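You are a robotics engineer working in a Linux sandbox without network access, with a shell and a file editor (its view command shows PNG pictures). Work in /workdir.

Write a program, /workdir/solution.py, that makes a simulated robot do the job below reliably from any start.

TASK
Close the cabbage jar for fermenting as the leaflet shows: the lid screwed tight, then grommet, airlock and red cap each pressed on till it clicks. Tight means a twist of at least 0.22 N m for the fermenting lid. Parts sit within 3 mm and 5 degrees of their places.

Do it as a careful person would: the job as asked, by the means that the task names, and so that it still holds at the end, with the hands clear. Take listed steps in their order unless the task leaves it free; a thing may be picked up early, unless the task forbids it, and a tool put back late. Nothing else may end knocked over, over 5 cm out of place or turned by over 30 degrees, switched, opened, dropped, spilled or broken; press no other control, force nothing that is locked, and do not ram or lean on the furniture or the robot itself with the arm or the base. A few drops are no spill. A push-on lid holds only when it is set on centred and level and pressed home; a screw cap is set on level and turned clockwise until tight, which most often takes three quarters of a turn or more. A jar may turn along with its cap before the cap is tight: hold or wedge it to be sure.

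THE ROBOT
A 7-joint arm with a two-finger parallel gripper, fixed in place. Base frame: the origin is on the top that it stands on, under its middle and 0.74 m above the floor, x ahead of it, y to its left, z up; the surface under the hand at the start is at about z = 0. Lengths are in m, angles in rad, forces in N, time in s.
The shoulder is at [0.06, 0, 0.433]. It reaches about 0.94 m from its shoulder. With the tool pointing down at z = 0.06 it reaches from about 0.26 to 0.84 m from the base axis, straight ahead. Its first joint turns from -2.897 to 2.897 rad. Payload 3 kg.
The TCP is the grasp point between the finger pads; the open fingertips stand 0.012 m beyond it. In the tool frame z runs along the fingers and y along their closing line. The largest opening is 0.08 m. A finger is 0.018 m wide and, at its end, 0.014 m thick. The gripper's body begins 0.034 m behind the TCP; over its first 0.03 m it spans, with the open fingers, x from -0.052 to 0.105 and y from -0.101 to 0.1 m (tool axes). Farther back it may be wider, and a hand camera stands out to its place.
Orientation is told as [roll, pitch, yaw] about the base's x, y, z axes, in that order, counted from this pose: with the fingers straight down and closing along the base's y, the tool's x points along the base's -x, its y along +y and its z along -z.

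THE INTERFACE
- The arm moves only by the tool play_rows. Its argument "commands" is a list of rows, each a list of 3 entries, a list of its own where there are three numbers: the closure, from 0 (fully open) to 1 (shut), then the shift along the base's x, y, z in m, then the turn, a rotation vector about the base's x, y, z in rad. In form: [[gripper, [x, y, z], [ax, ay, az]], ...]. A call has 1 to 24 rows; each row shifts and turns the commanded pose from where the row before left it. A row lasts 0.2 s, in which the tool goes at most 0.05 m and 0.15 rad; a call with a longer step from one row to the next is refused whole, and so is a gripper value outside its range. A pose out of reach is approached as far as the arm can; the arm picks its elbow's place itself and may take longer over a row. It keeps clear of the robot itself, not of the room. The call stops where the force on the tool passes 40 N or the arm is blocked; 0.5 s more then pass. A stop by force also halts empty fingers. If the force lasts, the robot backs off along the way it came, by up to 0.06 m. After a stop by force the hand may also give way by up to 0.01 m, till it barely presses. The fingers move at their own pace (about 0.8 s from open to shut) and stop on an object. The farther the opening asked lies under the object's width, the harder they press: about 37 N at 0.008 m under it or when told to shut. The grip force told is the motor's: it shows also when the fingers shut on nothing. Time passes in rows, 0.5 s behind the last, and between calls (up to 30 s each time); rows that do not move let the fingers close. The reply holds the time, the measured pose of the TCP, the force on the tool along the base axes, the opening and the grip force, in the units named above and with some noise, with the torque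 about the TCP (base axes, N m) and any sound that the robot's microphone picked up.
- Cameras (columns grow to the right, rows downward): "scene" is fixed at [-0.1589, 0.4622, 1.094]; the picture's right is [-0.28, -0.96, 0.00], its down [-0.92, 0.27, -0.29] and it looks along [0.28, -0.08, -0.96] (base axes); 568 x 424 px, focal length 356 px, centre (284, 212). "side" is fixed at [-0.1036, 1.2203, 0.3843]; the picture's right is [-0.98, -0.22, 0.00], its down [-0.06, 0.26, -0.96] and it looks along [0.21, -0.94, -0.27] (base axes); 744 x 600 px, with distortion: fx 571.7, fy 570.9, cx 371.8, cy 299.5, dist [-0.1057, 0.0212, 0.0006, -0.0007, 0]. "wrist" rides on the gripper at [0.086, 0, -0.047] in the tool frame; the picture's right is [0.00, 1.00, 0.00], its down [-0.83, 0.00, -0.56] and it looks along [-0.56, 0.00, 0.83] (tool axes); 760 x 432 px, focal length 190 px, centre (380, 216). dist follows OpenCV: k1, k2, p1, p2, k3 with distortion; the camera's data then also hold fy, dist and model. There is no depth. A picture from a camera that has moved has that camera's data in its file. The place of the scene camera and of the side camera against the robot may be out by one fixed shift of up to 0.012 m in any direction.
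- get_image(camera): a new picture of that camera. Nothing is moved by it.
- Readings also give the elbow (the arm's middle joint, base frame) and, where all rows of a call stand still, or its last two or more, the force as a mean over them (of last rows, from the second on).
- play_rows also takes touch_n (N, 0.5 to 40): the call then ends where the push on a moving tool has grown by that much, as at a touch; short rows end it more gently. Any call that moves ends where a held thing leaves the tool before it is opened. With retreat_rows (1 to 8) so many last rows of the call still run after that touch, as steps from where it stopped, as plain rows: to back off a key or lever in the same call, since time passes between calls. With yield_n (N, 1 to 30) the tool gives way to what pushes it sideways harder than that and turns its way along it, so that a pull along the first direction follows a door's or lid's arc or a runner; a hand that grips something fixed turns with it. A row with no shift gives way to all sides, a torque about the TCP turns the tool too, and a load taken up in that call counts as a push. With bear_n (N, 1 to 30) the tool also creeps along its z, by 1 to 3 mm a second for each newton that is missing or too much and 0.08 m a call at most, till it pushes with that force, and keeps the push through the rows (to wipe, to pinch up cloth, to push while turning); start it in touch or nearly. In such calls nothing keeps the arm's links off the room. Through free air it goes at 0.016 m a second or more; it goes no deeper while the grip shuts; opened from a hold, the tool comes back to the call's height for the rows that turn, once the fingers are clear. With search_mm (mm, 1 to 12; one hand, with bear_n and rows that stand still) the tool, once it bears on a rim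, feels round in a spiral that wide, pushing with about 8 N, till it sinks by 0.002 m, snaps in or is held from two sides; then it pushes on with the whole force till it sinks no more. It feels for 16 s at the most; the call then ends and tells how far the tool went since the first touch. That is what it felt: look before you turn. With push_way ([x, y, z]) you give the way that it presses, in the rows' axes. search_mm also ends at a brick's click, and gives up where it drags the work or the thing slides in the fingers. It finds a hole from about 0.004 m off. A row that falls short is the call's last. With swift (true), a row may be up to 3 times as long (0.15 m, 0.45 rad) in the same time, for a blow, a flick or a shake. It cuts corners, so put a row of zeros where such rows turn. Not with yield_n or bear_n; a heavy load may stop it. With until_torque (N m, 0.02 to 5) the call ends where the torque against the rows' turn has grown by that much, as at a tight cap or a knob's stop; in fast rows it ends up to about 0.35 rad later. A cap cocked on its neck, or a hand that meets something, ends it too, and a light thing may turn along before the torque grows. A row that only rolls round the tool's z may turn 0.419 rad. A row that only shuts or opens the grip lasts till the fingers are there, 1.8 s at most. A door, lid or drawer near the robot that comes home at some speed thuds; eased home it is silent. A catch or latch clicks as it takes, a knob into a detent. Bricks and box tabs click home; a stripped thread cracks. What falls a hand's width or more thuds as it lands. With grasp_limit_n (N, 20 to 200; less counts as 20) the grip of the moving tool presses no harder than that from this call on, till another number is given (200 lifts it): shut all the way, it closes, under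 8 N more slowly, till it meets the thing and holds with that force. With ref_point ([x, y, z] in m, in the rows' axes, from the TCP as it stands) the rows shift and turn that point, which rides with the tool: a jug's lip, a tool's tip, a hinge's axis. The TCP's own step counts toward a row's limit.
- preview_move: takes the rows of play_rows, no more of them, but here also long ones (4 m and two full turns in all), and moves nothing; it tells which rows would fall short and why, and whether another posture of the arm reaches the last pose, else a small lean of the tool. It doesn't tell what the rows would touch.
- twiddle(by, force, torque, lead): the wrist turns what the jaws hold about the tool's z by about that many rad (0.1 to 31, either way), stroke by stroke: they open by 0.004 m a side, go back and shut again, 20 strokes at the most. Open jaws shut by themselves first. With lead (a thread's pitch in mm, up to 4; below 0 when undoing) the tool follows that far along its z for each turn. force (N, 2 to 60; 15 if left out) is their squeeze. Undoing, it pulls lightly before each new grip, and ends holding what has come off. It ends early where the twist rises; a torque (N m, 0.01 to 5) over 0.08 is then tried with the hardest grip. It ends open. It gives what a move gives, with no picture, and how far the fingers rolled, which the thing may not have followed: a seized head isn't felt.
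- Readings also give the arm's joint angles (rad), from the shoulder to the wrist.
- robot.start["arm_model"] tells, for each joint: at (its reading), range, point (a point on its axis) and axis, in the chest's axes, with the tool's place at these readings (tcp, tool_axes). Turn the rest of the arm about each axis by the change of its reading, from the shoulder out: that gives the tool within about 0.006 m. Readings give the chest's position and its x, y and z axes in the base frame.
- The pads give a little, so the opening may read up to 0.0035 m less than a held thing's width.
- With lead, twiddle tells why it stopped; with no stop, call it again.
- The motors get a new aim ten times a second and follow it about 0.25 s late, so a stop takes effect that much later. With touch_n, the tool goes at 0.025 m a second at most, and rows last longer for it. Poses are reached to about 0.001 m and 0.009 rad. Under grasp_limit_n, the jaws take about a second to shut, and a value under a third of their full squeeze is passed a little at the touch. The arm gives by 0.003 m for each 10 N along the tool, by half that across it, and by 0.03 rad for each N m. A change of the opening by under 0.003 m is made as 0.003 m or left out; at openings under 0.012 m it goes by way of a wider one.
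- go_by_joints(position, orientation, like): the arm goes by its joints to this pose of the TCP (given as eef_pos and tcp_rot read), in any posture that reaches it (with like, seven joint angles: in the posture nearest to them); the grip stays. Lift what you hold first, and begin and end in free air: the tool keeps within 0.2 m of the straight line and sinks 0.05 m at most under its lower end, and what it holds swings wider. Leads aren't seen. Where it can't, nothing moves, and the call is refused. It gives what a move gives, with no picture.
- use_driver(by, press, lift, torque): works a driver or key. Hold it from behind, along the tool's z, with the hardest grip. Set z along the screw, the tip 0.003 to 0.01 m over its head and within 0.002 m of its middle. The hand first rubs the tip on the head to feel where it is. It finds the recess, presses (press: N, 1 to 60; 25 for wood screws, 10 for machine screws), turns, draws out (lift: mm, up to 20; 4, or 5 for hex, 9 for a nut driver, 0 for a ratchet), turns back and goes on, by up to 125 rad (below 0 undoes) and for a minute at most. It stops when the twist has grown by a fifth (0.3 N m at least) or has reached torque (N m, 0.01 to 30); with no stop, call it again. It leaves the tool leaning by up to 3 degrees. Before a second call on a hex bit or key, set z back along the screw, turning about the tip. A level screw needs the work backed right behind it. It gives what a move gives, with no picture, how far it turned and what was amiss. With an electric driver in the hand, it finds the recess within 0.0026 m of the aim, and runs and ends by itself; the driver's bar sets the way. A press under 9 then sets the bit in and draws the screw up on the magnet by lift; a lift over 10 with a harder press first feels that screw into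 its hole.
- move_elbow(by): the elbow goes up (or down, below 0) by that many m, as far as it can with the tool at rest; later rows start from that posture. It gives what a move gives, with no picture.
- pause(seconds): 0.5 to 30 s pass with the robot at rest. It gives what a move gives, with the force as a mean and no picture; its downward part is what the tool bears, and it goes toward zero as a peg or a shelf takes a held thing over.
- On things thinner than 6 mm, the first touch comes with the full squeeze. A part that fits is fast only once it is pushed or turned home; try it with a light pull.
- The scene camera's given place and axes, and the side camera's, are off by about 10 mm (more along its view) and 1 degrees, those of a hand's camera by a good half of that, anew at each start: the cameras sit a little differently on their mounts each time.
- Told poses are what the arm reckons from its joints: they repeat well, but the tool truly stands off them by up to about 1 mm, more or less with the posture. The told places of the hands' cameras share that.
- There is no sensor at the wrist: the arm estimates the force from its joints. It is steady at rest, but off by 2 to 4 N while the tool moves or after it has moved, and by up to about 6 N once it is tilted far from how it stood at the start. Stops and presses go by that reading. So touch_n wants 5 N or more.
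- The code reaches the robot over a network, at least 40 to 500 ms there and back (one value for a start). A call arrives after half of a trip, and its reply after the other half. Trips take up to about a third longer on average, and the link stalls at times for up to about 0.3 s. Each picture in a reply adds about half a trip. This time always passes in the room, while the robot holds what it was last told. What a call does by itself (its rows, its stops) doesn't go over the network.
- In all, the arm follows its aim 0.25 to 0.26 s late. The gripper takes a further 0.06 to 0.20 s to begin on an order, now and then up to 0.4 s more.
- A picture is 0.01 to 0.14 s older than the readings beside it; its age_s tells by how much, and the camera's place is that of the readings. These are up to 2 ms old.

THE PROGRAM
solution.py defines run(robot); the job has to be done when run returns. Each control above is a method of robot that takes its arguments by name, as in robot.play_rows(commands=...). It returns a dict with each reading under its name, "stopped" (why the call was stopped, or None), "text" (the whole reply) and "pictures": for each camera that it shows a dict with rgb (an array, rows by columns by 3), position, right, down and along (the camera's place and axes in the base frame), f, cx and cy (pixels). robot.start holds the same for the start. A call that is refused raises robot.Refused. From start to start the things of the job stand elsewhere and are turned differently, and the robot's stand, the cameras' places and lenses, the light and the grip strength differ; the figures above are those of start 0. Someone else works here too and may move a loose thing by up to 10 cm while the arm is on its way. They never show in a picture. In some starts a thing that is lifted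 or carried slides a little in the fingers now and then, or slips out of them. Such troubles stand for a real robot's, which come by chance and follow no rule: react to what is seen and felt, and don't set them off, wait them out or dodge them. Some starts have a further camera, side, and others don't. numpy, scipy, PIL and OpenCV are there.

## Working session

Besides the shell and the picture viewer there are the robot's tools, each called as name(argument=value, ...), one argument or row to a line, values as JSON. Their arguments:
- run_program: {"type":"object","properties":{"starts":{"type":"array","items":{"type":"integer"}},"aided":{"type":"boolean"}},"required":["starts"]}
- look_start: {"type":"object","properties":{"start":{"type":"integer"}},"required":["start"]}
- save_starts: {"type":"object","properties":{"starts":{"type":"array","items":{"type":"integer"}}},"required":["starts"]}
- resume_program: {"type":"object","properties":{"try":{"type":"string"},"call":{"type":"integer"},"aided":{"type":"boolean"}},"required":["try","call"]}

Start 0 reads:
clock: 0.0
eef_pos: [0.4759, 0.1234, 0.3421]
tcp_rot: [0.0, 0.0, -0.002]
contact_force: [0.0, 0.0, 0.0]
wrist_torque: [0.0, 0.0, 0.0]
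gripper_width: 0.08
finger_force: 0.2
joint angles: [0.26, -0.211, 0.028, 2.559, 0.009, 0.794, 0.283]
elbow: [0.073, 0.0061, 0.7591]
chest position: [0.0002, 0.0002, 0.433]
chest axes: [[1.0, 0.0004, 0.0], [-0.0004, 1.0, 0.0], [0.0, 0.0, 1.0]]
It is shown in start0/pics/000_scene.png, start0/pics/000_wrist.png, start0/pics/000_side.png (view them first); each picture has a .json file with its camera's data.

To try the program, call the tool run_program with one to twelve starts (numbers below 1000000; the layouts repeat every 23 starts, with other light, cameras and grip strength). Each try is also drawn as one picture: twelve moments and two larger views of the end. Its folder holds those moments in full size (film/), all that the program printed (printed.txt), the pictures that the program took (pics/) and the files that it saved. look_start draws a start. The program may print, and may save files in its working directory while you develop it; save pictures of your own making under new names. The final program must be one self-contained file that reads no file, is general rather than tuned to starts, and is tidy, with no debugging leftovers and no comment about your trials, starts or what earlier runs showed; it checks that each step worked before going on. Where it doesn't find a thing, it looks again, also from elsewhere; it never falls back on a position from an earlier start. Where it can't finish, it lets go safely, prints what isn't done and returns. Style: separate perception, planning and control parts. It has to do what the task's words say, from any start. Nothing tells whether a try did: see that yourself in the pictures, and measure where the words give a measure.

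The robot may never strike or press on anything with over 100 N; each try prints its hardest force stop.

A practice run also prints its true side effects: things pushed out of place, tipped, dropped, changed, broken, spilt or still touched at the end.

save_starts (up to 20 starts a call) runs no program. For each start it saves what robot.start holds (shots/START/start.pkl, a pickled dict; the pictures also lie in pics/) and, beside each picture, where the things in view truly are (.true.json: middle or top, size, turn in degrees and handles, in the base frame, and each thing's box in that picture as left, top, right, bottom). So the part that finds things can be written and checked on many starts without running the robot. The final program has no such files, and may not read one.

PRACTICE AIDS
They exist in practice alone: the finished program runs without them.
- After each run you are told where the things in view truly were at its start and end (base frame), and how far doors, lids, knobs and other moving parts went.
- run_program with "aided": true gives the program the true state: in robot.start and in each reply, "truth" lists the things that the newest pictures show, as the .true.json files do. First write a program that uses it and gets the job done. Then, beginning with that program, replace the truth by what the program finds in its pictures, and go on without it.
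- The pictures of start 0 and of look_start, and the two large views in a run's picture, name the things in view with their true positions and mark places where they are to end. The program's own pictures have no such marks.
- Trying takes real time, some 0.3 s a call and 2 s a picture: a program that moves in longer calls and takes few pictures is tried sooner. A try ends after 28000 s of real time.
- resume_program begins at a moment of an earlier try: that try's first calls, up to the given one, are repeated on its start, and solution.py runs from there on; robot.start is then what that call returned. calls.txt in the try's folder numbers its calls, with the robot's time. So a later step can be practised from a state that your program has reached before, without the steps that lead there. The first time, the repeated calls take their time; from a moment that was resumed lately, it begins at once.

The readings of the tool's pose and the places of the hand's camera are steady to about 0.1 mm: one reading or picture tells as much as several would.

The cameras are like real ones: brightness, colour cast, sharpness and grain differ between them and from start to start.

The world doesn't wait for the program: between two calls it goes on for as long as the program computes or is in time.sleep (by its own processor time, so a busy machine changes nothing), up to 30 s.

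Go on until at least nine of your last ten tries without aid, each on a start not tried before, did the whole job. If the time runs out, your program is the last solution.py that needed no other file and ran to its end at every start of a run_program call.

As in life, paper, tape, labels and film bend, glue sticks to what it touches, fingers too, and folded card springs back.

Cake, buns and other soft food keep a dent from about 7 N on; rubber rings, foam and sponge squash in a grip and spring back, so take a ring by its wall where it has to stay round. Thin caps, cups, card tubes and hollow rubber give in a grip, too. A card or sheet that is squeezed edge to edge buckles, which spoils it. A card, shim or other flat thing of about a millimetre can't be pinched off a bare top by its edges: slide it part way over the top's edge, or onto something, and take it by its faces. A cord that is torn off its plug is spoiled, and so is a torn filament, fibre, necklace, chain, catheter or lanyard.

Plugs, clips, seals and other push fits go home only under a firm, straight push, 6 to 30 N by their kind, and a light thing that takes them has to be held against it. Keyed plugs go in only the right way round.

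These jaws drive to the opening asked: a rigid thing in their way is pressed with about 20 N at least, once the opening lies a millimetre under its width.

```bash
cd /workdir; ls -laR . | head -50; cat start0/pics/*.json; nproc; free -g; python3 -c "import cv2, scipy, numpy; print(cv2.__version__, scipy.__version__, numpy.__version__)"; pip list 2>/dev/null
```

```text
.:
total 16
drwxr-xr-x  4 agent agent 4096 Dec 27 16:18 .
drwxr-xr-x 22 root  root  4096 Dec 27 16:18 ..
drwxr-xr-x  2 agent agent 4096 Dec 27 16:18 pics
drwxr-xr-x  3 agent agent 4096 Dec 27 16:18 start0

./pics:
total 8
drwxr-xr-x 2 agent agent 4096 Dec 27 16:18 .
drwxr-xr-x 4 agent agent 4096 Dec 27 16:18 ..

./start0:
total 12
drwxr-xr-x 3 agent agent 4096 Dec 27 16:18 .
drwxr-xr-x 4 agent agent 4096 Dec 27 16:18 ..
drwxr-xr-x 2 agent agent 4096 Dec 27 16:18 pics

./start0/pics:
total 1544
drwxr-xr-x 2 agent agent   4096 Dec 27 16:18 .
drwxr-xr-x 3 agent agent   4096 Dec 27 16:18 ..
-rw-r--r-- 1 agent agent    198 Jan  1  1970 000_scene.json
-rw-r--r-- 1 agent agent 405488 Jan  1  1970 000_scene.png
-rw-r--r-- 1 agent agent    279 Jan  1  1970 000_side.json
-rw-r--r-- 1 agent agent 739094 Jan  1  1970 000_side.png
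-rw-r--r-- 1 agent agent    194 Jan  1  1970 000_wrist.json
-rw-r--r-- 1 agent agent 411742 Jan  1  1970 000_wrist.png
{"position": [-0.1589, 0.4622, 1.094], "right": [-0.2778, -0.9606, 0.0], "down": [-0.919, 0.2658, -0.2913], "along": [0.2799, -0.0809, -0.9566], "f": 355.6, "cx": 284.0, "cy": 212.0, "age_s": 0.106}{"position": [-0.1036, 1.2203, 0.3843], "right": [-0.9765, -0.2154, 0.0], "down": [-0.0574, 0.2602, -0.9638], "along": [0.2076, -0.9412, -0.2665], "f": 571.7, "cx": 371.8, "cy": 299.5, "fy": 570.9, "dist": [-0.1057, 0.0212, 0.0006, -0.0007, 0], "model": "radial", "age_s": 0.096}{"position": [0.3896, 0.1242, 0.3898], "right": [0.0004, 1.0, -0.0006], "down": [0.8276, -0.0, 0.5613], "along": [0.5613, -0.0008, -0.8276], "f": 190.3, "cx": 380.0, "cy": 216.0, "age_s": 0.091}2
               total        used        free      shared  buff/cache   available
Mem:               3           0           3           0           0           3
Swap:              0           0           0
4.12.0 1.16.1 2.3.5
```

View /workdir/start0/pics/000_scene.png

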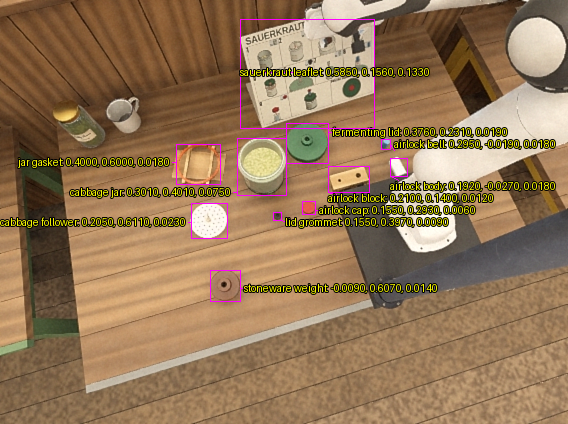

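View /workdir/start0/pics/000_wrist.png

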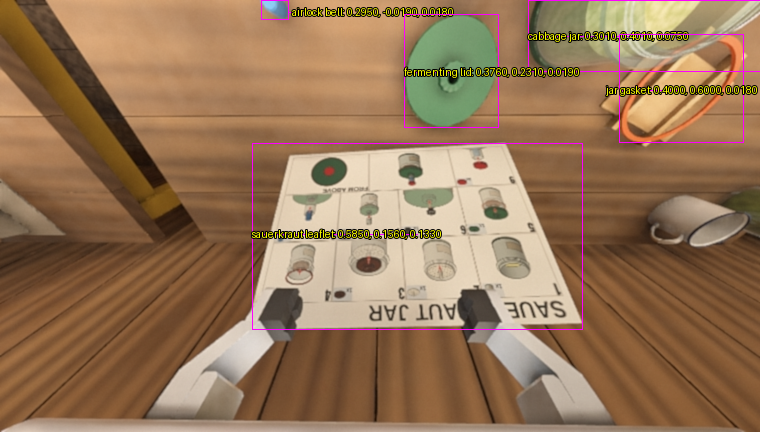

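View /workdir/start0/pics/000_side.png

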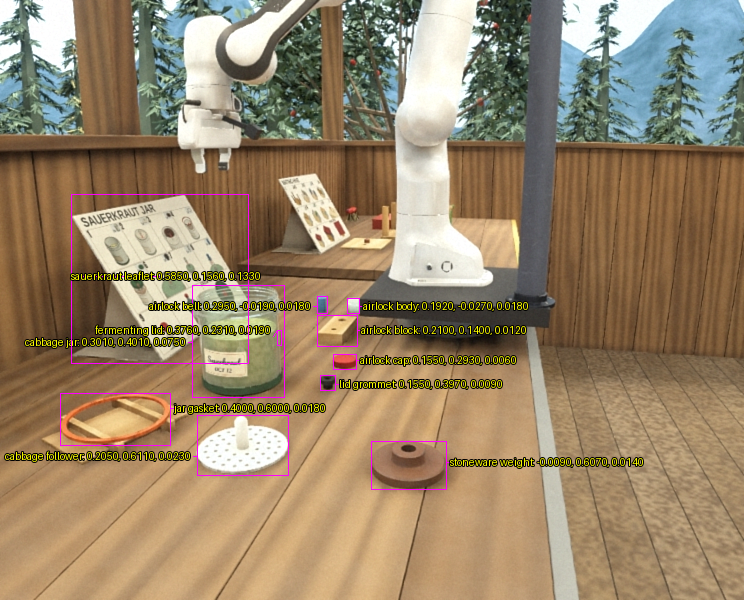

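save_starts(
  starts=[0,1,2,3,4,5,6,7,8,9,10,11],
)

```text
shots/0: start.pkl, pics/000_scene.true.json, pics/000_wrist.true.json, pics/000_side.true.json
shots/1: start.pkl, pics/000_scene.true.json, pics/000_wrist.true.json, pics/000_side.true.json
shots/2: start.pkl, pics/000_scene.true.json, pics/000_wrist.true.json, pics/000_side.true.json
shots/3: start.pkl, pics/000_scene.true.json, pics/000_wrist.true.json, pics/000_side.true.json
shots/4: start.pkl, pics/000_scene.true.json, pics/000_wrist.true.json, pics/000_side.true.json
shots/5: start.pkl, pics/000_scene.true.json, pics/000_wrist.true.json, pics/000_side.true.json
shots/6: start.pkl, pics/000_scene.true.json, pics/000_wrist.true.json, pics/000_side.true.json
shots/7: start.pkl, pics/000_scene.true.json, pics/000_wrist.true.json, pics/000_side.true.json
shots/8: start.pkl, pics/000_scene.true.json, pics/000_wrist.true.json, pics/000_side.true.json
shots/9: start.pkl, pics/000_scene.true.json, pics/000_wrist.true.json, pics/000_side.true.json
shots/10: start.pkl, pics/000_scene.true.json, pics/000_wrist.true.json, pics/000_side.true.json
shots/11: start.pkl, pics/000_scene.true.json, pics/000_wrist.true.json, pics/000_side.true.json
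```

look_start(
  start=1,
)

```text
clock: 0.0
eef_pos: [0.529, -0.0517, 0.3816]
tcp_rot: [0.0, 0.0, 0.0]
contact_force: [0.0, 0.0, 0.0]
wrist_torque: [0.0, 0.0, 0.0]
gripper_width: 0.08
finger_force: 0.1
joint angles: [-0.019, -0.166, -0.089, 2.395, -0.017, 0.913, -0.096]
elbow: [0.089, -0.0078, 0.7581]
chest position: [0.0, -0.0, 0.4332]
chest axes: [[1.0, -0.0002, 0.0], [0.0002, 1.0, 0.0], [0.0, 0.0, 1.0]]
pictures: runs/002_start1/pics/000_scene.png, runs/002_start1/pics/000_wrist.png, runs/002_start1/pics/000_side.png
```

```bash
cd /workdir; cat shots/0/pics/000_scene.true.json; echo; python3 -c "
import pickle
d=pickle.load(open('shots/0/start.pkl','rb'))
for k,v in d.items():
    if k=='pictures':
        for c,p in v.items(): print(c,{a:(b if a!='rgb' else b.shape) for a,b in p.items()})
    else: print(k,v)
"
```

```text
{"time_s": 0.0, "things": [{"name": "cabbage jar", "centre": [0.301, 0.401, 0.075], "size": [0.144, 0.144, 0.15], "yaw": 179.0, "tilt": 0, "foot_top_z": [0.0, 0.15], "box": [237, 138, 286, 195]}, {"name": "cabbage follower", "centre": [0.205, 0.611, 0.023], "size": [0.115, 0.115, 0.046], "yaw": 84.0, "tilt": 0, "foot_top_z": [0.0, 0.046], "box": [191, 203, 227, 238]}, {"name": "stoneware weight", "centre": [-0.009, 0.607, 0.014], "size": [0.09, 0.09, 0.028], "yaw": -89.0, "tilt": 0, "foot_top_z": [0.0, 0.028], "box": [210, 270, 240, 301]}, {"name": "jar gasket", "centre": [0.4, 0.6, 0.018], "size": [0.145, 0.145, 0.004], "yaw": -111.0, "tilt": 0, "foot_top_z": [0.016, 0.02], "box": [176, 144, 220, 184]}, {"name": "airlock bell", "centre": [0.295, -0.019, 0.018], "size": [0.021, 0.021, 0.036], "yaw": 96.0, "tilt": 0, "foot_top_z": [0.0, 0.036], "box": [381, 139, 390, 149]}, {"name": "fermenting lid", "centre": [0.376, 0.231, 0.019], "size":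 [0.14, 0.14, 0.038], "yaw": -98.0, "tilt": 0, "foot_top_z": [0.0, 0.038], "box": [286, 123, 328, 163]}, {"name": "lid grommet", "centre": [0.155, 0.397, 0.009], "size": [0.025, 0.025, 0.018], "yaw": -143.0, "tilt": 0, "foot_top_z": [0.0, 0.018], "box": [273, 212, 281, 220]}, {"name": "airlock body", "centre": [0.192, -0.027, 0.018], "size": [0.036, 0.036, 0.078], "yaw": 5.0, "tilt": 90, "foot_top_z": [0.0, 0.036], "box": [390, 158, 407, 176]}, {"name": "airlock cap", "centre": [0.155, 0.293, 0.006], "size": [0.042, 0.042, 0.012], "yaw": -43.0, "tilt": 0, "foot_top_z": [0.0, 0.012], "box": [302, 201, 315, 214]}, {"name": "sauerkraut leaflet", "centre": [0.585, 0.156, 0.133], "size": [0.42, 0.193, 0.265], "yaw": -87.0, "tilt": 0, "foot_top_z": [0.0, 0.265], "box": [240, 19, 374, 128]}, {"name": "airlock block", "centre": [0.21, 0.14, 0.012], "size": [0.12, 0.05, 0.024], "yaw": -90.0, "tilt": 0, "foot_top_z": [0.0, 0.024], "box": [328, 166, 369, 192]}]}
stopped None
text clock: 0.0
eef_pos: [0.4759, 0.1234, 0.3421]
tcp_rot: [0.0, 0.0, -0.002]
contact_force: [0.0, 0.0, 0.0]
wrist_torque: [0.0, 0.0, 0.0]
gripper_width: 0.08
finger_force: 0.2
joint angles: [0.26, -0.211, 0.028, 2.559, 0.009, 0.794, 0.283]
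elbow: [0.073, 0.0061, 0.7591]
chest position: [0.0002, 0.0002, 0.433]
chest axes: [[1.0, 0.0004, 0.0], [-0.0004, 1.0, 0.0], [0.0, 0.0, 1.0]]
clock 0.0
eef_pos [0.4759, 0.1234, 0.3421]
tcp_rot [0.0, 0.0, -0.002]
contact_force [0.0, 0.0, 0.0]
wrist_torque [0.0, 0.0, 0.0]
gripper_width 0.08
finger_force 0.2
joint angles [0.26, -0.211, 0.028, 2.559, 0.009, 0.794, 0.283]
elbow [0.073, 0.0061, 0.7591]
chest position [0.0002, 0.0002, 0.433]
chest axes [[1.0, 0.0004, 0.0], [-0.0004, 1.0, 0.0], [0.0, 0.0, 1.0]]
scene {'position': array([-0.1589,  0.4622,  1.094 ]), 'right': array([-0.2778, -0.9606,  0.    ]), 'down': array([-0.919 ,  0.2658, -0.2913]), 'along': array([ 0.2799, -0.0809, -0.9566]), 'f': 355.6, 'cx': 284.0, 'cy': 212.0, 'age_s': 0.106, 'rgb': (424, 568, 3)}
wrist {'position': array([0.3896, 0.1242, 0.3898]), 'right': array([ 4.e-04,  1.e+00, -6.e-04]), 'down': array([ 0.8276, -0.    ,  0.5613]), 'along': array([ 5.613e-01, -8.000e-04, -8.276e-01]), 'f': 190.3, 'cx': 380.0, 'cy': 216.0, 'age_s': 0.091, 'rgb': (432, 760, 3)}
side {'position': array([-0.1036,  1.2203,  0.3843]), 'right': array([-0.9765, -0.2154,  0.    ]), 'down': array([-0.0574,  0.2602, -0.9638]), 'along': array([ 0.2076, -0.9412, -0.2665]), 'f': 571.7, 'cx': 371.8, 'cy': 299.5, 'fy': 570.9, 'dist': array([-0.1057,  0.0212,  0.0006, -0.0007,  0.    ]), 'model': 'radial', 'age_s': 0.096, 'rgb': (600, 744, 3)}
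arm_model {'at': [0.25936, -0.21206, 0.0288, 2.55935, 0.00908, 0.79447, 0.28327], 'range': [[-2.86234, 2.86234], [-1.72788, 1.72788], [-2.86234, 2.86234], [0.10472, 3.03687], [-2.86234, 2.86234], [-0.57596, 3.12414], [-3.64774, 2.07694]], 'point': [[0.06, 0.0, 0.0], [0.06, 0.0, 0.0], [-0.0043, -0.0171, 0.309], [0.073, 0.0059, 0.3263], [0.3915, 0.0988, 0.116], [0.3915, 0.0988, 0.116], [0.476, 0.1232, 0.009]], 'axis': [[0.0, 0.0, 1.0], [-0.2565, 0.9665, 0.0], [-0.2034, -0.054, 0.9776], [-0.2836, 0.9589, -0.006], [0.6852, 0.1982, -0.7009], [-0.2775, 0.9607, 0.0004], [-0.0005, 0.0003, -1.0]], 'slides': [False, False, False, False, False, False, False], 'tcp': [0.4759, 0.1232, -0.091], 'tool_axes': [[-1.0, 0.0021, 0.0005], [0.0021, 1.0, 0.0003], [-0.0005, 0.0003, -1.0]]}
```

save_starts(
  starts=[12,13,14,15,16,17,18,19,20,21,22],
)

```text
shots/12: start.pkl, pics/000_scene.true.json, pics/000_wrist.true.json, pics/000_side.true.json
shots/13: start.pkl, pics/000_scene.true.json, pics/000_wrist.true.json, pics/000_side.true.json
shots/14: start.pkl, pics/000_scene.true.json, pics/000_wrist.true.json, pics/000_side.true.json
shots/15: start.pkl, pics/000_scene.true.json, pics/000_wrist.true.json, pics/000_side.true.json
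shots/16: start.pkl, pics/000_scene.true.json, pics/000_wrist.true.json, pics/000_side.true.json
shots/17: start.pkl, pics/000_scene.true.json, pics/000_wrist.true.json, pics/000_side.true.json
shots/18: start.pkl, pics/000_scene.true.json, pics/000_wrist.true.json, pics/000_side.true.json
shots/19: start.pkl, pics/000_scene.true.json, pics/000_wrist.true.json, pics/000_side.true.json
shots/20: start.pkl, pics/000_scene.true.json, pics/000_wrist.true.json, pics/000_side.true.json
shots/21: start.pkl, pics/000_scene.true.json, pics/000_wrist.true.json, pics/000_side.true.json
shots/22: start.pkl, pics/000_scene.true.json, pics/000_wrist.true.json, pics/000_side.true.json
```

```bash
cd /workdir; mkdir -p dev; cat > dev/summ.py <<'E'
import pickle, json, glob, numpy as np, cv2, os
for s in range(23):
    d=pickle.load(open(f'shots/{s}/start.pkl','rb'))
    T={}
    for f in glob.glob(f'shots/{s}/pics/*.true.json'):
        for t in json.load(open(f))['things']: T[t['name']]=t
    print('==',s,d['eef_pos'],d['tcp_rot'],list(d['pictures']), {c:(p['rgb'].shape[:2],round(p['f']),np.round(p['position'],2).tolist()) for c,p in d['pictures'].items()})
    for n in sorted(T): t=T[n]; print('   ',n,t['centre'],t['size'],t['yaw'],t['tilt'])
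E
python3 dev/summ.py
```

```text
== 0 [0.4759, 0.1234, 0.3421] [0.0, 0.0, -0.002] ['scene', 'wrist', 'side'] {'scene': ((424, 568), 356, [-0.16, 0.46, 1.09]), 'wrist': ((432, 760), 190, [0.39, 0.12, 0.39]), 'side': ((600, 744), 572, [-0.1, 1.22, 0.38])}
    airlock bell [0.295, -0.019, 0.018] [0.021, 0.021, 0.036] 96.0 0
    airlock block [0.21, 0.14, 0.012] [0.12, 0.05, 0.024] -90.0 0
    airlock body [0.192, -0.027, 0.018] [0.036, 0.036, 0.078] 5.0 90
    airlock cap [0.155, 0.293, 0.006] [0.042, 0.042, 0.012] -43.0 0
    cabbage follower [0.205, 0.611, 0.023] [0.115, 0.115, 0.046] 84.0 0
    cabbage jar [0.301, 0.401, 0.075] [0.144, 0.144, 0.15] 179.0 0
    fermenting lid [0.376, 0.231, 0.019] [0.14, 0.14, 0.038] -98.0 0
    jar gasket [0.4, 0.6, 0.018] [0.145, 0.145, 0.004] -111.0 0
    lid grommet [0.155, 0.397, 0.009] [0.025, 0.025, 0.018] -143.0 0
    sauerkraut leaflet [0.585, 0.156, 0.133] [0.42, 0.193, 0.265] -87.0 0
    stoneware weight [-0.009, 0.607, 0.014] [0.09, 0.09, 0.028] -89.0 0
== 1 [0.529, -0.0517, 0.3816] [0.0, 0.0, 0.0] ['scene', 'wrist', 'side'] {'scene': ((424, 568), 464, [0.19, 0.39, 1.15]), 'wrist': ((432, 760), 190, [0.44, -0.05, 0.43]), 'side': ((600, 744), 644, [0.78, 1.11, 0.46])}
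    airlock bell [0.329, -0.219, 0.018] [0.021, 0.021, 0.036] -61.0 0
    airlock block [0.318, 0.021, 0.012] [0.12, 0.05, 0.024] -135.0 0
    airlock body [0.575, 0.158, 0.018] [0.036, 0.036, 0.078] -15.0 90
    airlock cap [0.427, -0.173, 0.006] [0.042, 0.042, 0.012] -139.0 0
    cabbage follower [0.68, 0.282, 0.023] [0.115, 0.115, 0.046] -153.0 0
    cabbage jar [0.384, 0.254, 0.075] [0.144, 0.144, 0.15] 30.0 0
    fermenting lid [0.497, -0.05, 0.019] [0.14, 0.14, 0.038] -173.0 0
    jar gasket [0.768, 0.095, 0.018] [0.145, 0.145, 0.004] -128.0 0
    lid grommet [0.3, -0.158, 0.009] [0.025, 0.025, 0.018] 38.0 0
    sauerkraut leaflet [0.516, -0.338, 0.133] [0.42, 0.193, 0.265] -137.0 0
    stoneware weight [0.711, 0.521, 0.014] [0.09, 0.09, 0.028] -83.0 0
== 2 [0.4191, -0.0464, 0.3562] [0.0, 0.0, 0.0] ['scene', 'wrist', 'side'] {'scene': ((424, 568), 414, [0.45, -0.5, 1.08]), 'wrist': ((432, 760), 190, [0.33, -0.05, 0.4]), 'side': ((600, 744), 570, [0.85, -0.99, 0.36])}
    airlock bell [0.699, -0.471, 0.018] [0.021, 0.021, 0.036] 60.0 0
    airlock block [0.615, -0.247, 0.012] [0.12, 0.05, 0.024] -45.0 0
    airlock body [0.829, -0.305, 0.018] [0.036, 0.036, 0.078] -45.0 90
    airlock cap [0.621, -0.052, 0.006] [0.042, 0.042, 0.012] -153.0 0
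    cabbage follower [0.578, 0.126, 0.023] [0.115, 0.115, 0.046] 92.0 0
    cabbage jar [0.416, -0.09, 0.075] [0.144, 0.144, 0.15] 156.0 0
    fermenting lid [0.714, -0.143, 0.019] [0.14, 0.14, 0.038] -30.0 0
    gasket rest [0.34, 0.185, 0.008] [0.17, 0.14, 0.016] -61.0 0
    jar gasket [0.34, 0.185, 0.018] [0.145, 0.145, 0.004] -61.0 0
    lid grommet [0.67, -0.371, 0.009] [0.025, 0.025, 0.018] 143.0 0
    stoneware weight [0.196, 0.075, 0.014] [0.09, 0.09, 0.028] -142.0 0
== 3 [0.5431, 0.0709, 0.2944] [0.0, 0.0, 0.0] ['scene', 'wrist', 'side'] {'scene': ((424, 568), 430, [0.13, 0.4, 1.11]), 'wrist': ((432, 760), 190, [0.46, 0.07, 0.34]), 'side': ((600, 744), 720, [0.82, 1.41, 0.65])}
    airlock bell [0.459, 0.191, 0.018] [0.021, 0.021, 0.036] -114.0 0
    airlock block [0.318, 0.092, 0.012] [0.12, 0.05, 0.024] -135.0 0
    airlock body [0.195, 0.122, 0.018] [0.036, 0.036, 0.078] -79.0 90
    airlock cap [0.358, -0.115, 0.006] [0.042, 0.042, 0.012] 122.0 0
    cabbage follower [0.537, 0.405, 0.023] [0.115, 0.115, 0.046] 116.0 0
    cabbage jar [0.681, 0.118, 0.075] [0.144, 0.144, 0.15] -72.0 0
    fermenting lid [0.49, 0.021, 0.019] [0.14, 0.14, 0.038] -134.0 0
    jar gasket [0.774, 0.381, 0.018] [0.145, 0.145, 0.004] -140.0 0
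    lid grommet [0.446, 0.319, 0.009] [0.025, 0.025, 0.018] -89.0 0
    sauerkraut leaflet [0.503, -0.266, 0.133] [0.42, 0.193, 0.265] -138.0 0
    stoneware weight [0.715, 0.531, 0.014] [0.09, 0.09, 0.028] 38.0 0
== 4 [0.3985, -0.231, 0.383] [0.0, 0.001, 0.002] ['scene', 'wrist', 'side'] {'scene': ((424, 568), 414, [-0.02, 0.23, 1.06]), 'wrist': ((432, 760), 190, [0.31, -0.23, 0.43]), 'side': ((600, 744), 632, [0.09, -0.77, 0.51])}
    airlock bell [0.223, -0.32, 0.018] [0.021, 0.021, 0.036] 30.0 0
    airlock block [0.26, -0.11, 0.012] [0.12, 0.05, 0.024] -90.0 0
    airlock body [0.21, 0.044, 0.018] [0.036, 0.036, 0.078] -62.0 90
    airlock cap [0.286, -0.247, 0.006] [0.042, 0.042, 0.012] 24.0 0
    cabbage follower [0.197, 0.18, 0.023] [0.115, 0.115, 0.046] -114.0 0
    cabbage jar [0.424, 0.144, 0.075] [0.144, 0.144, 0.15] 98.0 0
    fermenting lid [0.407, -0.058, 0.019] [0.14, 0.14, 0.038] 52.0 0
    jar gasket [0.473, 0.382, 0.018] [0.145, 0.145, 0.004] -70.0 0
    lid grommet [0.368, -0.192, 0.009] [0.025, 0.025, 0.018] -51.0 0
    sauerkraut leaflet [0.644, -0.053, 0.133] [0.42, 0.193, 0.265] -89.0 0
    stoneware weight [0.251, 0.387, 0.014] [0.09, 0.09, 0.028] -7.0 0
== 5 [0.4377, -0.1854, 0.3883] [-0.002, 0.0, 0.0] ['scene', 'wrist', 'side'] {'scene': ((424, 568), 486, [0.36, 0.28, 1.11]), 'wrist': ((432, 760), 190, [0.35, -0.19, 0.44]), 'side': ((600, 744), 720, [0.89, 1.36, 0.54])}
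    airlock bell [0.391, 0.084, 0.018] [0.021, 0.021, 0.036] 77.0 0
    airlock body [0.218, 0.046, 0.018] [0.036, 0.036, 0.078] -24.0 91
    airlock cap [0.424, -0.163, 0.006] [0.042, 0.042, 0.012] -123.0 0
    cabbage follower [0.471, 0.341, 0.023] [0.115, 0.115, 0.046] -49.0 0
    cabbage jar [0.62, 0.17, 0.075] [0.144, 0.144, 0.15] -168.0 0
    fermenting lid [0.502, 0.015, 0.019] [0.14, 0.14, 0.038] -132.0 0
    jar gasket [0.795, 0.324, 0.018] [0.145, 0.145, 0.004] -152.0 0
    lid grommet [0.342, -0.048, 0.009] [0.025, 0.025, 0.018] 130.0 0
    sauerkraut leaflet [0.572, -0.256, 0.133] [0.42, 0.193, 0.265] -145.0 0
    stoneware weight [0.665, 0.456, 0.014] [0.09, 0.09, 0.028] -7.0 0
== 6 [0.0526, 0.4941, 0.3015] [0.0, 0.0, 0.0] ['scene', 'wrist', 'side'] {'scene': ((424, 568), 448, [0.03, 0.37, 1.11]), 'wrist': ((432, 760), 190, [-0.03, 0.49, 0.35]), 'side': ((600, 744), 626, [-0.23, 1.19, 0.57])}
    airlock bell [0.26, 0.136, 0.018] [0.021, 0.021, 0.036] -154.0 0
    airlock block [0.26, 0.29, 0.012] [0.12, 0.05, 0.024] -90.0 0
    airlock body [0.206, 0.41, 0.018] [0.036, 0.036, 0.078] 28.0 90
    airlock cap [0.45, 0.084, 0.006] [0.042, 0.042, 0.012] -38.0 0
    cabbage follower [0.166, 0.58, 0.023] [0.115, 0.115, 0.046] 160.0 0
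    cabbage jar [0.43, 0.543, 0.075] [0.144, 0.144, 0.15] 108.0 0
    fermenting lid [0.392, 0.268, 0.019] [0.14, 0.14, 0.038] 101.0 0
    jar gasket [0.369, 0.743, 0.018] [0.145, 0.145, 0.004] -90.0 0
    lid grommet [0.276, 0.564, 0.009] [0.025, 0.025, 0.018] -154.0 0
    stoneware weight [0.192, 0.804, 0.014] [0.09, 0.09, 0.028] -120.0 0
== 7 [0.4102, 0.3225, 0.3461] [0.0, 0.0, 0.0] ['scene', 'wrist', 'side'] {'scene': ((424, 568), 456, [0.31, -0.31, 1.15]), 'wrist': ((432, 760), 190, [0.32, 0.32, 0.39]), 'side': ((600, 744), 720, [1.17, -1.36, 0.83])}
    airlock bell [0.442, -0.204, 0.018] [0.021, 0.021, 0.036] -126.0 0
    airlock body [0.709, -0.207, 0.018] [0.036, 0.036, 0.078] 122.0 90
    airlock cap [0.665, -0.086, 0.006] [0.042, 0.042, 0.012] -140.0 0
    cabbage follower [0.224, 0.053, 0.023] [0.115, 0.115, 0.046] 171.0 0
    cabbage jar [0.425, 0.15, 0.075] [0.144, 0.144, 0.15] -111.0 0
    fermenting lid [0.575, 0.022, 0.019] [0.14, 0.14, 0.038] -35.0 0
    gasket rest [0.3, 0.406, 0.008] [0.17, 0.14, 0.016] -29.0 0
    jar gasket [0.3, 0.406, 0.018] [0.145, 0.145, 0.004] -29.0 0
    lid grommet [0.356, -0.083, 0.009] [0.025, 0.025, 0.018] 0.0 0
    stoneware weight [0.029, 0.403, 0.014] [0.09, 0.09, 0.028] -121.0 0
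== 8 [0.2316, 0.4265, 0.3294] [0.0, 0.0, 0.0] ['scene', 'wrist', 'side'] {'scene': ((424, 568), 482, [0.49, 0.14, 1.15]), 'wrist': ((432, 760), 190, [0.15, 0.43, 0.38]), 'side': ((600, 744), 698, [-0.12, 1.04, 0.48])}
    airlock bell [0.281, -0.156, 0.018] [0.021, 0.021, 0.036] 53.0 0
    airlock body [0.452, 0.205, 0.018] [0.036, 0.036, 0.078] -119.0 90
    airlock cap [0.434, -0.127, 0.006] [0.042, 0.042, 0.012] -17.0 0
    cabbage follower [0.111, 0.304, 0.023] [0.115, 0.115, 0.046] -75.0 0
    cabbage jar [0.312, 0.211, 0.075] [0.144, 0.144, 0.15] -96.0 0
    fermenting lid [0.377, 0.035, 0.019] [0.14, 0.14, 0.038] -95.0 0
    gasket rest [0.424, 0.463, 0.008] [0.17, 0.14, 0.016] -84.0 0
    jar gasket [0.424, 0.463, 0.018] [0.145, 0.145, 0.004] -84.0 0
    lid grommet [0.22, -0.211, 0.009] [0.025, 0.025, 0.018] -138.0 0
    stoneware weight [0.267, 0.59, 0.014] [0.09, 0.09, 0.028] -105.0 0
== 9 [0.511, -0.1836, 0.2949] [0.0, 0.0, 0.0] ['scene', 'wrist', 'side'] {'scene': ((424, 568), 433, [0.44, -0.42, 1.1]), 'wrist': ((432, 760), 190, [0.42, -0.18, 0.34]), 'side': ((600, 744), 720, [1.4, 0.48, 0.68])}
    airlock bell [0.269, -0.041, 0.018] [0.021, 0.021, 0.036] 128.0 0
    airlock block [0.275, -0.218, 0.012] [0.12, 0.05, 0.024] -171.0 0
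    airlock body [0.267, -0.187, 0.045] [0.036, 0.036, 0.078] -42.0 4
    airlock cap [0.023, -0.348, 0.006] [0.042, 0.042, 0.012] 163.0 0
    cabbage follower [0.659, -0.248, 0.023] [0.115, 0.115, 0.046] -5.0 0
    cabbage jar [0.448, -0.143, 0.075] [0.144, 0.144, 0.15] -178.0 0
    fermenting lid [0.221, -0.392, 0.019] [0.14, 0.14, 0.038] 2.0 0
    gasket rest [0.662, -0.468, 0.008] [0.17, 0.14, 0.016] 167.0 0
    jar gasket [0.662, -0.468, 0.018] [0.145, 0.145, 0.004] 167.0 0
    lid grommet [0.342, -0.132, 0.009] [0.025, 0.025, 0.018] 178.0 0
    stoneware weight [0.742, -0.03, 0.014] [0.09, 0.09, 0.028] 111.0 0
== 10 [0.4978, -0.0984, 0.3133] [-0.002, 0.0, -0.001] ['scene', 'wrist', 'side'] {'scene': ((424, 568), 483, [0.52, -0.17, 1.14]), 'wrist': ((432, 760), 190, [0.41, -0.1, 0.36]), 'side': ((600, 744), 720, [1.99, -0.86, 0.5])}
    airlock bell [0.842, -0.157, 0.018] [0.021, 0.021, 0.036] 144.0 0
    airlock block [0.66, -0.09, 0.012] [0.12, 0.05, 0.024] 0.0 0
    airlock body [0.587, -0.148, 0.018] [0.036, 0.036, 0.078] -24.0 90
    airlock cap [0.789, 0.048, 0.006] [0.042, 0.042, 0.012] 120.0 0
    cabbage follower [0.417, 0.119, 0.023] [0.115, 0.115, 0.046] 19.0 0
    cabbage jar [0.403, -0.139, 0.075] [0.144, 0.144, 0.15] 86.0 0
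    fermenting lid [0.64, 0.07, 0.019] [0.14, 0.14, 0.038] 0.0 0
    jar gasket [0.204, 0.167, 0.018] [0.145, 0.145, 0.004] 20.0 0
    lid grommet [0.887, -0.053, 0.009] [0.025, 0.025, 0.018] -141.0 0
    stoneware weight [0.174, -0.209, 0.014] [0.09, 0.09, 0.028] -97.0 0
== 11 [0.5176, 0.0469, 0.3829] [0.0, 0.0, 0.0] ['scene', 'wrist', 'side'] {'scene': ((424, 568), 446, [0.4, 0.14, 1.16]), 'wrist': ((432, 760), 190, [0.43, 0.05, 0.43]), 'side': ((600, 744), 620, [0.84, 1.01, 0.47])}
    airlock bell [0.468, -0.196, 0.018] [0.021, 0.021, 0.036] 63.0 0
    airlock block [0.389, 0.021, 0.012] [0.12, 0.05, 0.024] -135.0 0
    airlock body [0.292, -0.195, 0.018] [0.036, 0.036, 0.078] -84.0 90
    airlock cap [0.33, -0.096, 0.006] [0.042, 0.042, 0.012] -80.0 0
    cabbage follower [0.577, 0.34, 0.023] [0.115, 0.115, 0.046] 129.0 0
    cabbage jar [0.739, 0.048, 0.075] [0.144, 0.144, 0.15] -153.0 0
    fermenting lid [0.531, -0.035, 0.019] [0.14, 0.14, 0.038] 100.0 0
    jar gasket [0.866, 0.231, 0.018] [0.145, 0.145, 0.004] -131.0 0
    lid grommet [0.342, 0.047, 0.009] [0.025, 0.025, 0.018] -52.0 0
    stoneware weight [0.749, 0.457, 0.014] [0.09, 0.09, 0.028] -95.0 0
== 12 [0.5155, 0.2185, 0.3593] [0.0, 0.0, 0.0] ['scene', 'wrist', 'side'] {'scene': ((424, 568), 438, [0.74, 0.21, 1.19]), 'wrist': ((432, 760), 190, [0.43, 0.22, 0.41]), 'side': ((600, 744), 683, [0.43, 1.14, 0.55])}
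    airlock bell [0.298, -0.02, 0.018] [0.021, 0.021, 0.036] 155.0 0
    airlock block [0.389, 0.021, 0.012] [0.12, 0.05, 0.024] -135.0 0
    airlock body [0.489, 0.16, 0.018] [0.036, 0.036, 0.078] -17.0 90
    airlock cap [0.316, -0.166, 0.006] [0.042, 0.042, 0.012] -107.0 0
    cabbage follower [0.451, 0.361, 0.023] [0.115, 0.115, 0.046] -131.0 0
    cabbage jar [0.689, 0.12, 0.075] [0.144, 0.144, 0.15] -54.0 0
    fermenting lid [0.486, -0.069, 0.019] [0.14, 0.14, 0.038] 130.0 0
    jar gasket [0.818, 0.308, 0.018] [0.145, 0.145, 0.004] -116.0 0
    lid grommet [0.615, -0.03, 0.009] [0.025, 0.025, 0.018] 76.0 0
    stoneware weight [0.721, 0.53, 0.014] [0.09, 0.09, 0.028] -68.0 0
== 13 [0.481, 0.0634, 0.3871] [0.0, 0.0, 0.0] ['scene', 'wrist', 'side'] {'scene': ((424, 568), 456, [0.71, -0.03, 1.07]), 'wrist': ((432, 760), 190, [0.4, 0.06, 0.43]), 'side': ((600, 744), 720, [0.38, 0.89, 0.54])}
    airlock bell [0.378, -0.046, 0.018] [0.021, 0.021, 0.036] -130.0 0
    airlock body [0.241, -0.048, 0.018] [0.036, 0.036, 0.078] 49.0 90
    airlock cap [0.23, -0.228, 0.006] [0.042, 0.042, 0.012] -44.0 0
    cabbage follower [0.369, 0.239, 0.023] [0.115, 0.115, 0.046] -166.0 0
    cabbage jar [0.509, -0.013, 0.075] [0.144, 0.144, 0.15] 128.0 0
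    fermenting lid [0.375, -0.219, 0.019] [0.14, 0.14, 0.038] -135.0 0
    jar gasket [0.736, 0.075, 0.018] [0.145, 0.145, 0.004] -111.0 0
    lid grommet [0.217, -0.312, 0.009] [0.025, 0.025, 0.018] -16.0 0
    stoneware weight [0.585, 0.309, 0.014] [0.09, 0.09, 0.028] -52.0 0
== 14 [0.5429, 0.0608, 0.3757] [0.0, 0.0, 0.0] ['scene', 'wrist', 'side'] {'scene': ((424, 568), 496, [0.43, -0.12, 1.49]), 'wrist': ((432, 760), 190, [0.46, 0.06, 0.42]), 'side': ((600, 744), 612, [0.87, 0.81, 0.38])}
    airlock bell [0.298, -0.023, 0.018] [0.021, 0.021, 0.036] 102.0 0
    airlock body [0.272, 0.076, 0.018] [0.036, 0.036, 0.078] 152.0 90
    airlock cap [0.246, -0.249, 0.006] [0.042, 0.042, 0.012] 130.0 0
    cabbage follower [0.391, 0.195, 0.023] [0.115, 0.115, 0.046] -171.0 0
    cabbage jar [0.528, -0.041, 0.075] [0.144, 0.144, 0.15] 83.0 0
    fermenting lid [0.425, -0.205, 0.019] [0.14, 0.14, 0.038] -134.0 0
    gasket rest [0.756, 0.052, 0.008] [0.17, 0.14, 0.016] -105.0 0
    jar gasket [0.756, 0.052, 0.018] [0.145, 0.145, 0.004] -105.0 0
    lid grommet [0.248, -0.336, 0.009] [0.025, 0.025, 0.018] 69.0 0
    stoneware weight [0.529, 0.307, 0.014] [0.09, 0.09, 0.028] 134.0 0
== 15 [0.3601, 0.325, 0.326] [0.0, 0.0, 0.0] ['scene', 'wrist', 'side'] {'scene': ((424, 568), 434, [0.43, 0.47, 1.17]), 'wrist': ((432, 760), 190, [0.27, 0.33, 0.37]), 'side': ((600, 744), 682, [1.28, 0.7, 0.52])}
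    airlock bell [0.34, 0.064, 0.018] [0.021, 0.021, 0.036] 101.0 0
    airlock block [0.389, 0.021, 0.012] [0.12, 0.05, 0.024] -135.0 0
    airlock body [0.515, 0.116, 0.018] [0.036, 0.036, 0.078] 118.0 90
    airlock cap [0.296, -0.122, 0.006] [0.042, 0.042, 0.012] 34.0 0
    cabbage follower [0.606, 0.312, 0.023] [0.115, 0.115, 0.046] -119.0 0
    cabbage jar [0.406, 0.235, 0.075] [0.144, 0.144, 0.15] 57.0 0
    fermenting lid [0.519, -0.074, 0.019] [0.14, 0.14, 0.038] -135.0 0
    jar gasket [0.846, 0.182, 0.018] [0.145, 0.145, 0.004] -130.0 0
    lid grommet [0.603, 0.07, 0.009] [0.025, 0.025, 0.018] -13.0 0
    stoneware weight [0.761, 0.454, 0.014] [0.09, 0.09, 0.028] -136.0 0
== 16 [0.1113, -0.4559, 0.3831] [0.0, 0.0, 0.002] ['scene', 'wrist', 'side'] {'scene': ((424, 568), 419, [0.59, -0.07, 1.13]), 'wrist': ((432, 760), 190, [0.03, -0.46, 0.43]), 'side': ((600, 744), 720, [0.05, -1.5, 0.43])}
    airlock bell [0.24, -0.548, 0.018] [0.021, 0.021, 0.036] 114.0 0
    airlock block [0.184, -0.425, 0.012] [0.12, 0.05, 0.024] -93.0 0
    airlock body [0.187, -0.56, 0.018] [0.036, 0.036, 0.078] 2.0 90
    airlock cap [0.489, -0.538, 0.006] [0.042, 0.042, 0.012] -121.0 0
    cabbage follower [0.261, 0.049, 0.023] [0.115, 0.115, 0.046] -170.0 0
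    cabbage jar [0.343, -0.195, 0.075] [0.144, 0.144, 0.15] -14.0 0
    fermenting lid [0.32, -0.435, 0.019] [0.14, 0.14, 0.038] 101.0 0
    jar gasket [0.545, 0.02, 0.018] [0.145, 0.145, 0.004] -124.0 0
    lid grommet [0.208, -0.247, 0.009] [0.025, 0.025, 0.018] 110.0 0
    stoneware weight [0.204, 0.201, 0.014] [0.09, 0.09, 0.028] 27.0 0
== 17 [0.0019, -0.5567, 0.3445] [0.002, 0.0, 0.0] ['scene', 'wrist', 'side'] {'scene': ((424, 568), 454, [0.61, -0.41, 1.17]), 'wrist': ((432, 760), 190, [-0.08, -0.56, 0.39]), 'side': ((600, 744), 582, [-0.06, -1.29, 0.53])}
    airlock bell [0.371, -0.75, 0.018] [0.021, 0.021, 0.036] -100.0 0
    airlock block [0.15, -0.487, 0.012] [0.12, 0.05, 0.024] -59.0 0
    airlock body [0.18, -0.44, 0.018] [0.036, 0.036, 0.078] 43.0 90
    airlock cap [0.136, -0.652, 0.006] [0.042, 0.042, 0.012] 8.0 0
    cabbage follower [0.119, -0.214, 0.023] [0.115, 0.115, 0.046] 66.0 0
    cabbage jar [0.429, -0.361, 0.075] [0.144, 0.144, 0.15] 61.0 0
    fermenting lid [0.365, -0.599, 0.019] [0.14, 0.14, 0.038] -85.0 0
    jar gasket [0.449, -0.117, 0.018] [0.145, 0.145, 0.004] -65.0 0
    lid grommet [0.217, -0.352, 0.009] [0.025, 0.025, 0.018] -7.0 0
    stoneware weight [0.276, 0.079, 0.014] [0.09, 0.09, 0.028] -121.0 0
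== 18 [0.3792, -0.303, 0.2842] [0.0, 0.0, -0.002] ['scene', 'wrist', 'side'] {'scene': ((424, 568), 463, [0.45, 0.13, 1.15]), 'wrist': ((432, 760), 190, [0.29, -0.3, 0.33]), 'side': ((600, 744), 527, [-0.4, -0.65, 0.44])}
    airlock bell [0.028, -0.218, 0.018] [0.021, 0.021, 0.036] -110.0 0
    airlock block [0.177, -0.191, 0.012] [0.12, 0.05, 0.024] -135.0 0
    airlock body [0.326, 0.128, 0.018] [0.036, 0.036, 0.078] 148.0 90
    airlock cap [0.067, -0.322, 0.006] [0.042, 0.042, 0.012] -3.0 0
    cabbage follower [0.565, 0.129, 0.023] [0.115, 0.115, 0.046] -103.0 0
    cabbage jar [0.353, -0.09, 0.075] [0.144, 0.144, 0.15] 144.0 0
    fermenting lid [0.281, -0.303, 0.019] [0.14, 0.14, 0.038] 110.0 0
    jar gasket [0.691, -0.084, 0.018] [0.145, 0.145, 0.004] -166.0 0
    lid grommet [0.459, -0.227, 0.009] [0.025, 0.025, 0.018] 1.0 0
    sauerkraut leaflet [0.399, -0.51, 0.133] [0.42, 0.193, 0.265] -130.0 0
    stoneware weight [0.473, 0.311, 0.014] [0.09, 0.09, 0.028] -81.0 0
== 19 [0.2081, 0.5022, 0.3017] [0.0, 0.0, 0.002] ['scene', 'wrist', 'side'] {'scene': ((424, 568), 539, [-0.06, 0.55, 1.42]), 'wrist': ((432, 760), 190, [0.12, 0.5, 0.35]), 'side': ((600, 744), 720, [-0.58, 1.22, 0.47])}
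    airlock bell [0.479, -0.129, 0.018] [0.021, 0.021, 0.036] -89.0 0
    airlock body [0.327, 0.143, 0.018] [0.036, 0.036, 0.078] 9.0 90
    airlock cap [0.46, -0.062, 0.006] [0.042, 0.042, 0.012] 99.0 0
    cabbage follower [0.116, 0.279, 0.023] [0.115, 0.115, 0.046] 26.0 0
    cabbage jar [0.315, 0.314, 0.075] [0.144, 0.144, 0.15] -93.0 0
    fermenting lid [0.504, 0.356, 0.019] [0.14, 0.14, 0.038] 87.0 0
    gasket rest [0.359, 0.58, 0.008] [0.17, 0.14, 0.016] -70.0 0
    jar gasket [0.359, 0.58, 0.018] [0.145, 0.145, 0.004] -70.0 0
    lid grommet [0.484, -0.028, 0.009] [0.025, 0.025, 0.018] -43.0 0
    stoneware weight [0.186, 0.509, 0.014] [0.09, 0.09, 0.028] 169.0 0
== 20 [0.3579, -0.3452, 0.3317] [0.0, -0.002, 0.0] ['scene', 'wrist', 'side'] {'scene': ((424, 568), 454, [0.48, 0.43, 1.11]), 'wrist': ((432, 760), 190, [0.27, -0.35, 0.38]), 'side': ((600, 744), 616, [0.18, -0.82, 0.57])}
    airlock bell [0.249, -0.266, 0.018] [0.021, 0.021, 0.036] -43.0 0
    airlock block [0.26, -0.11, 0.012] [0.12, 0.05, 0.024] -90.0 0
    airlock body [0.244, 0.103, 0.018] [0.036, 0.036, 0.078] -162.0 90
    airlock cap [0.395, -0.325, 0.006] [0.042, 0.042, 0.012] 140.0 0
    cabbage follower [0.231, 0.268, 0.023] [0.115, 0.115, 0.046] -147.0 0
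    cabbage jar [0.384, 0.086, 0.075] [0.144, 0.144, 0.15] -84.0 0
    fermenting lid [0.402, -0.11, 0.019] [0.14, 0.14, 0.038] -124.0 0
    jar gasket [0.444, 0.363, 0.018] [0.145, 0.145, 0.004] -51.0 0
    lid grommet [0.36, -0.256, 0.009] [0.025, 0.025, 0.018] -103.0 0
    sauerkraut leaflet [0.621, -0.236, 0.133] [0.42, 0.193, 0.265] -88.0 0
    stoneware weight [0.238, 0.513, 0.014] [0.09, 0.09, 0.028] -165.0 0
== 21 [0.2212, 0.4318, 0.2892] [0.0, 0.0, 0.0] ['scene', 'wrist', 'side'] {'scene': ((424, 568), 448, [0.35, 0.59, 1.18]), 'wrist': ((432, 760), 190, [0.14, 0.43, 0.34]), 'side': ((600, 744), 720, [-0.56, 1.48, 0.58])}
    airlock bell [0.369, 0.012, 0.018] [0.021, 0.021, 0.036] -138.0 0
    airlock block [0.21, 0.24, 0.012] [0.12, 0.05, 0.024] -90.0 0
    airlock body [0.278, 0.399, 0.018] [0.036, 0.036, 0.078] 73.0 90
    airlock cap [0.343, 0.128, 0.006] [0.042, 0.042, 0.012] 89.0 0
    cabbage follower [0.34, 0.545, 0.023] [0.115, 0.115, 0.046] 152.0 0
    cabbage jar [0.12, 0.424, 0.075] [0.144, 0.144, 0.15] 45.0 0
    fermenting lid [0.37, 0.26, 0.019] [0.14, 0.14, 0.038] -90.0 0
    jar gasket [0.338, 0.778, 0.018] [0.145, 0.145, 0.004] -74.0 0
    lid grommet [0.268, 0.109, 0.009] [0.025, 0.025, 0.018] -78.0 0
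    stoneware weight [0.107, 0.779, 0.014] [0.09, 0.09, 0.028] -63.0 0
== 22 [-0.0569, 0.4062, 0.3401] [-0.002, 0.0, 0.005] ['scene', 'wrist', 'side'] {'scene': ((424, 568), 436, [-0.04, 0.16, 1.1]), 'wrist': ((432, 760), 190, [-0.14, 0.41, 0.39]), 'side': ((600, 744), 661, [-0.28, 1.22, 0.38])}
    airlock bell [0.184, 0.395, 0.018] [0.021, 0.021, 0.036] 24.0 0
    airlock block [0.16, 0.19, 0.012] [0.12, 0.05, 0.024] -90.0 0
    airlock body [0.08, 0.394, 0.018] [0.036, 0.036, 0.078] -138.0 90
    airlock cap [0.313, 0.042, 0.006] [0.042, 0.042, 0.012] 154.0 0
    cabbage follower [0.17, 0.616, 0.023] [0.115, 0.115, 0.046] 3.0 0
    cabbage jar [0.318, 0.411, 0.075] [0.144, 0.144, 0.15] 141.0 0
    fermenting lid [0.289, 0.176, 0.019] [0.14, 0.14, 0.038] -6.0 0
    jar gasket [0.331, 0.691, 0.018] [0.145, 0.145, 0.004] -93.0 0
    lid grommet [0.289, -0.029, 0.009] [0.025, 0.025, 0.018] -55.0 0
    stoneware weight [0.125, 0.786, 0.014] [0.09, 0.09, 0.028] 39.0 0
```

```bash
cd /workdir; cat > dev/mont.py <<'E'
import pickle, numpy as np, cv2
def load(s): return pickle.load(open(f'shots/{s}/start.pkl','rb'))
for k in range(4):
    ims=[]
    for s in range(k*6,k*6+6):
        if s>22: ims.append(np.zeros((424,568,3),np.uint8)); continue
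        im=load(s)['pictures']['scene']['rgb'][:,:,::-1].copy()
        cv2.putText(im,str(s),(5,25),0,0.9,(0,255,255),2); ims.append(im)
    cv2.imwrite(f'dev/m{k}.png',np.vstack([np.hstack(ims[:3]),np.hstack(ims[3:])]))
d=load(0)
im=d['pictures']['wrist']['rgb'][130:340,240:600,::-1]
cv2.imwrite('dev/leaf.png',cv2.resize(im[::-1,::-1],None,fx=4,fy=4,interpolation=cv2.INTER_CUBIC))
E
python3 dev/mont.py
```

```text
(no output)
```

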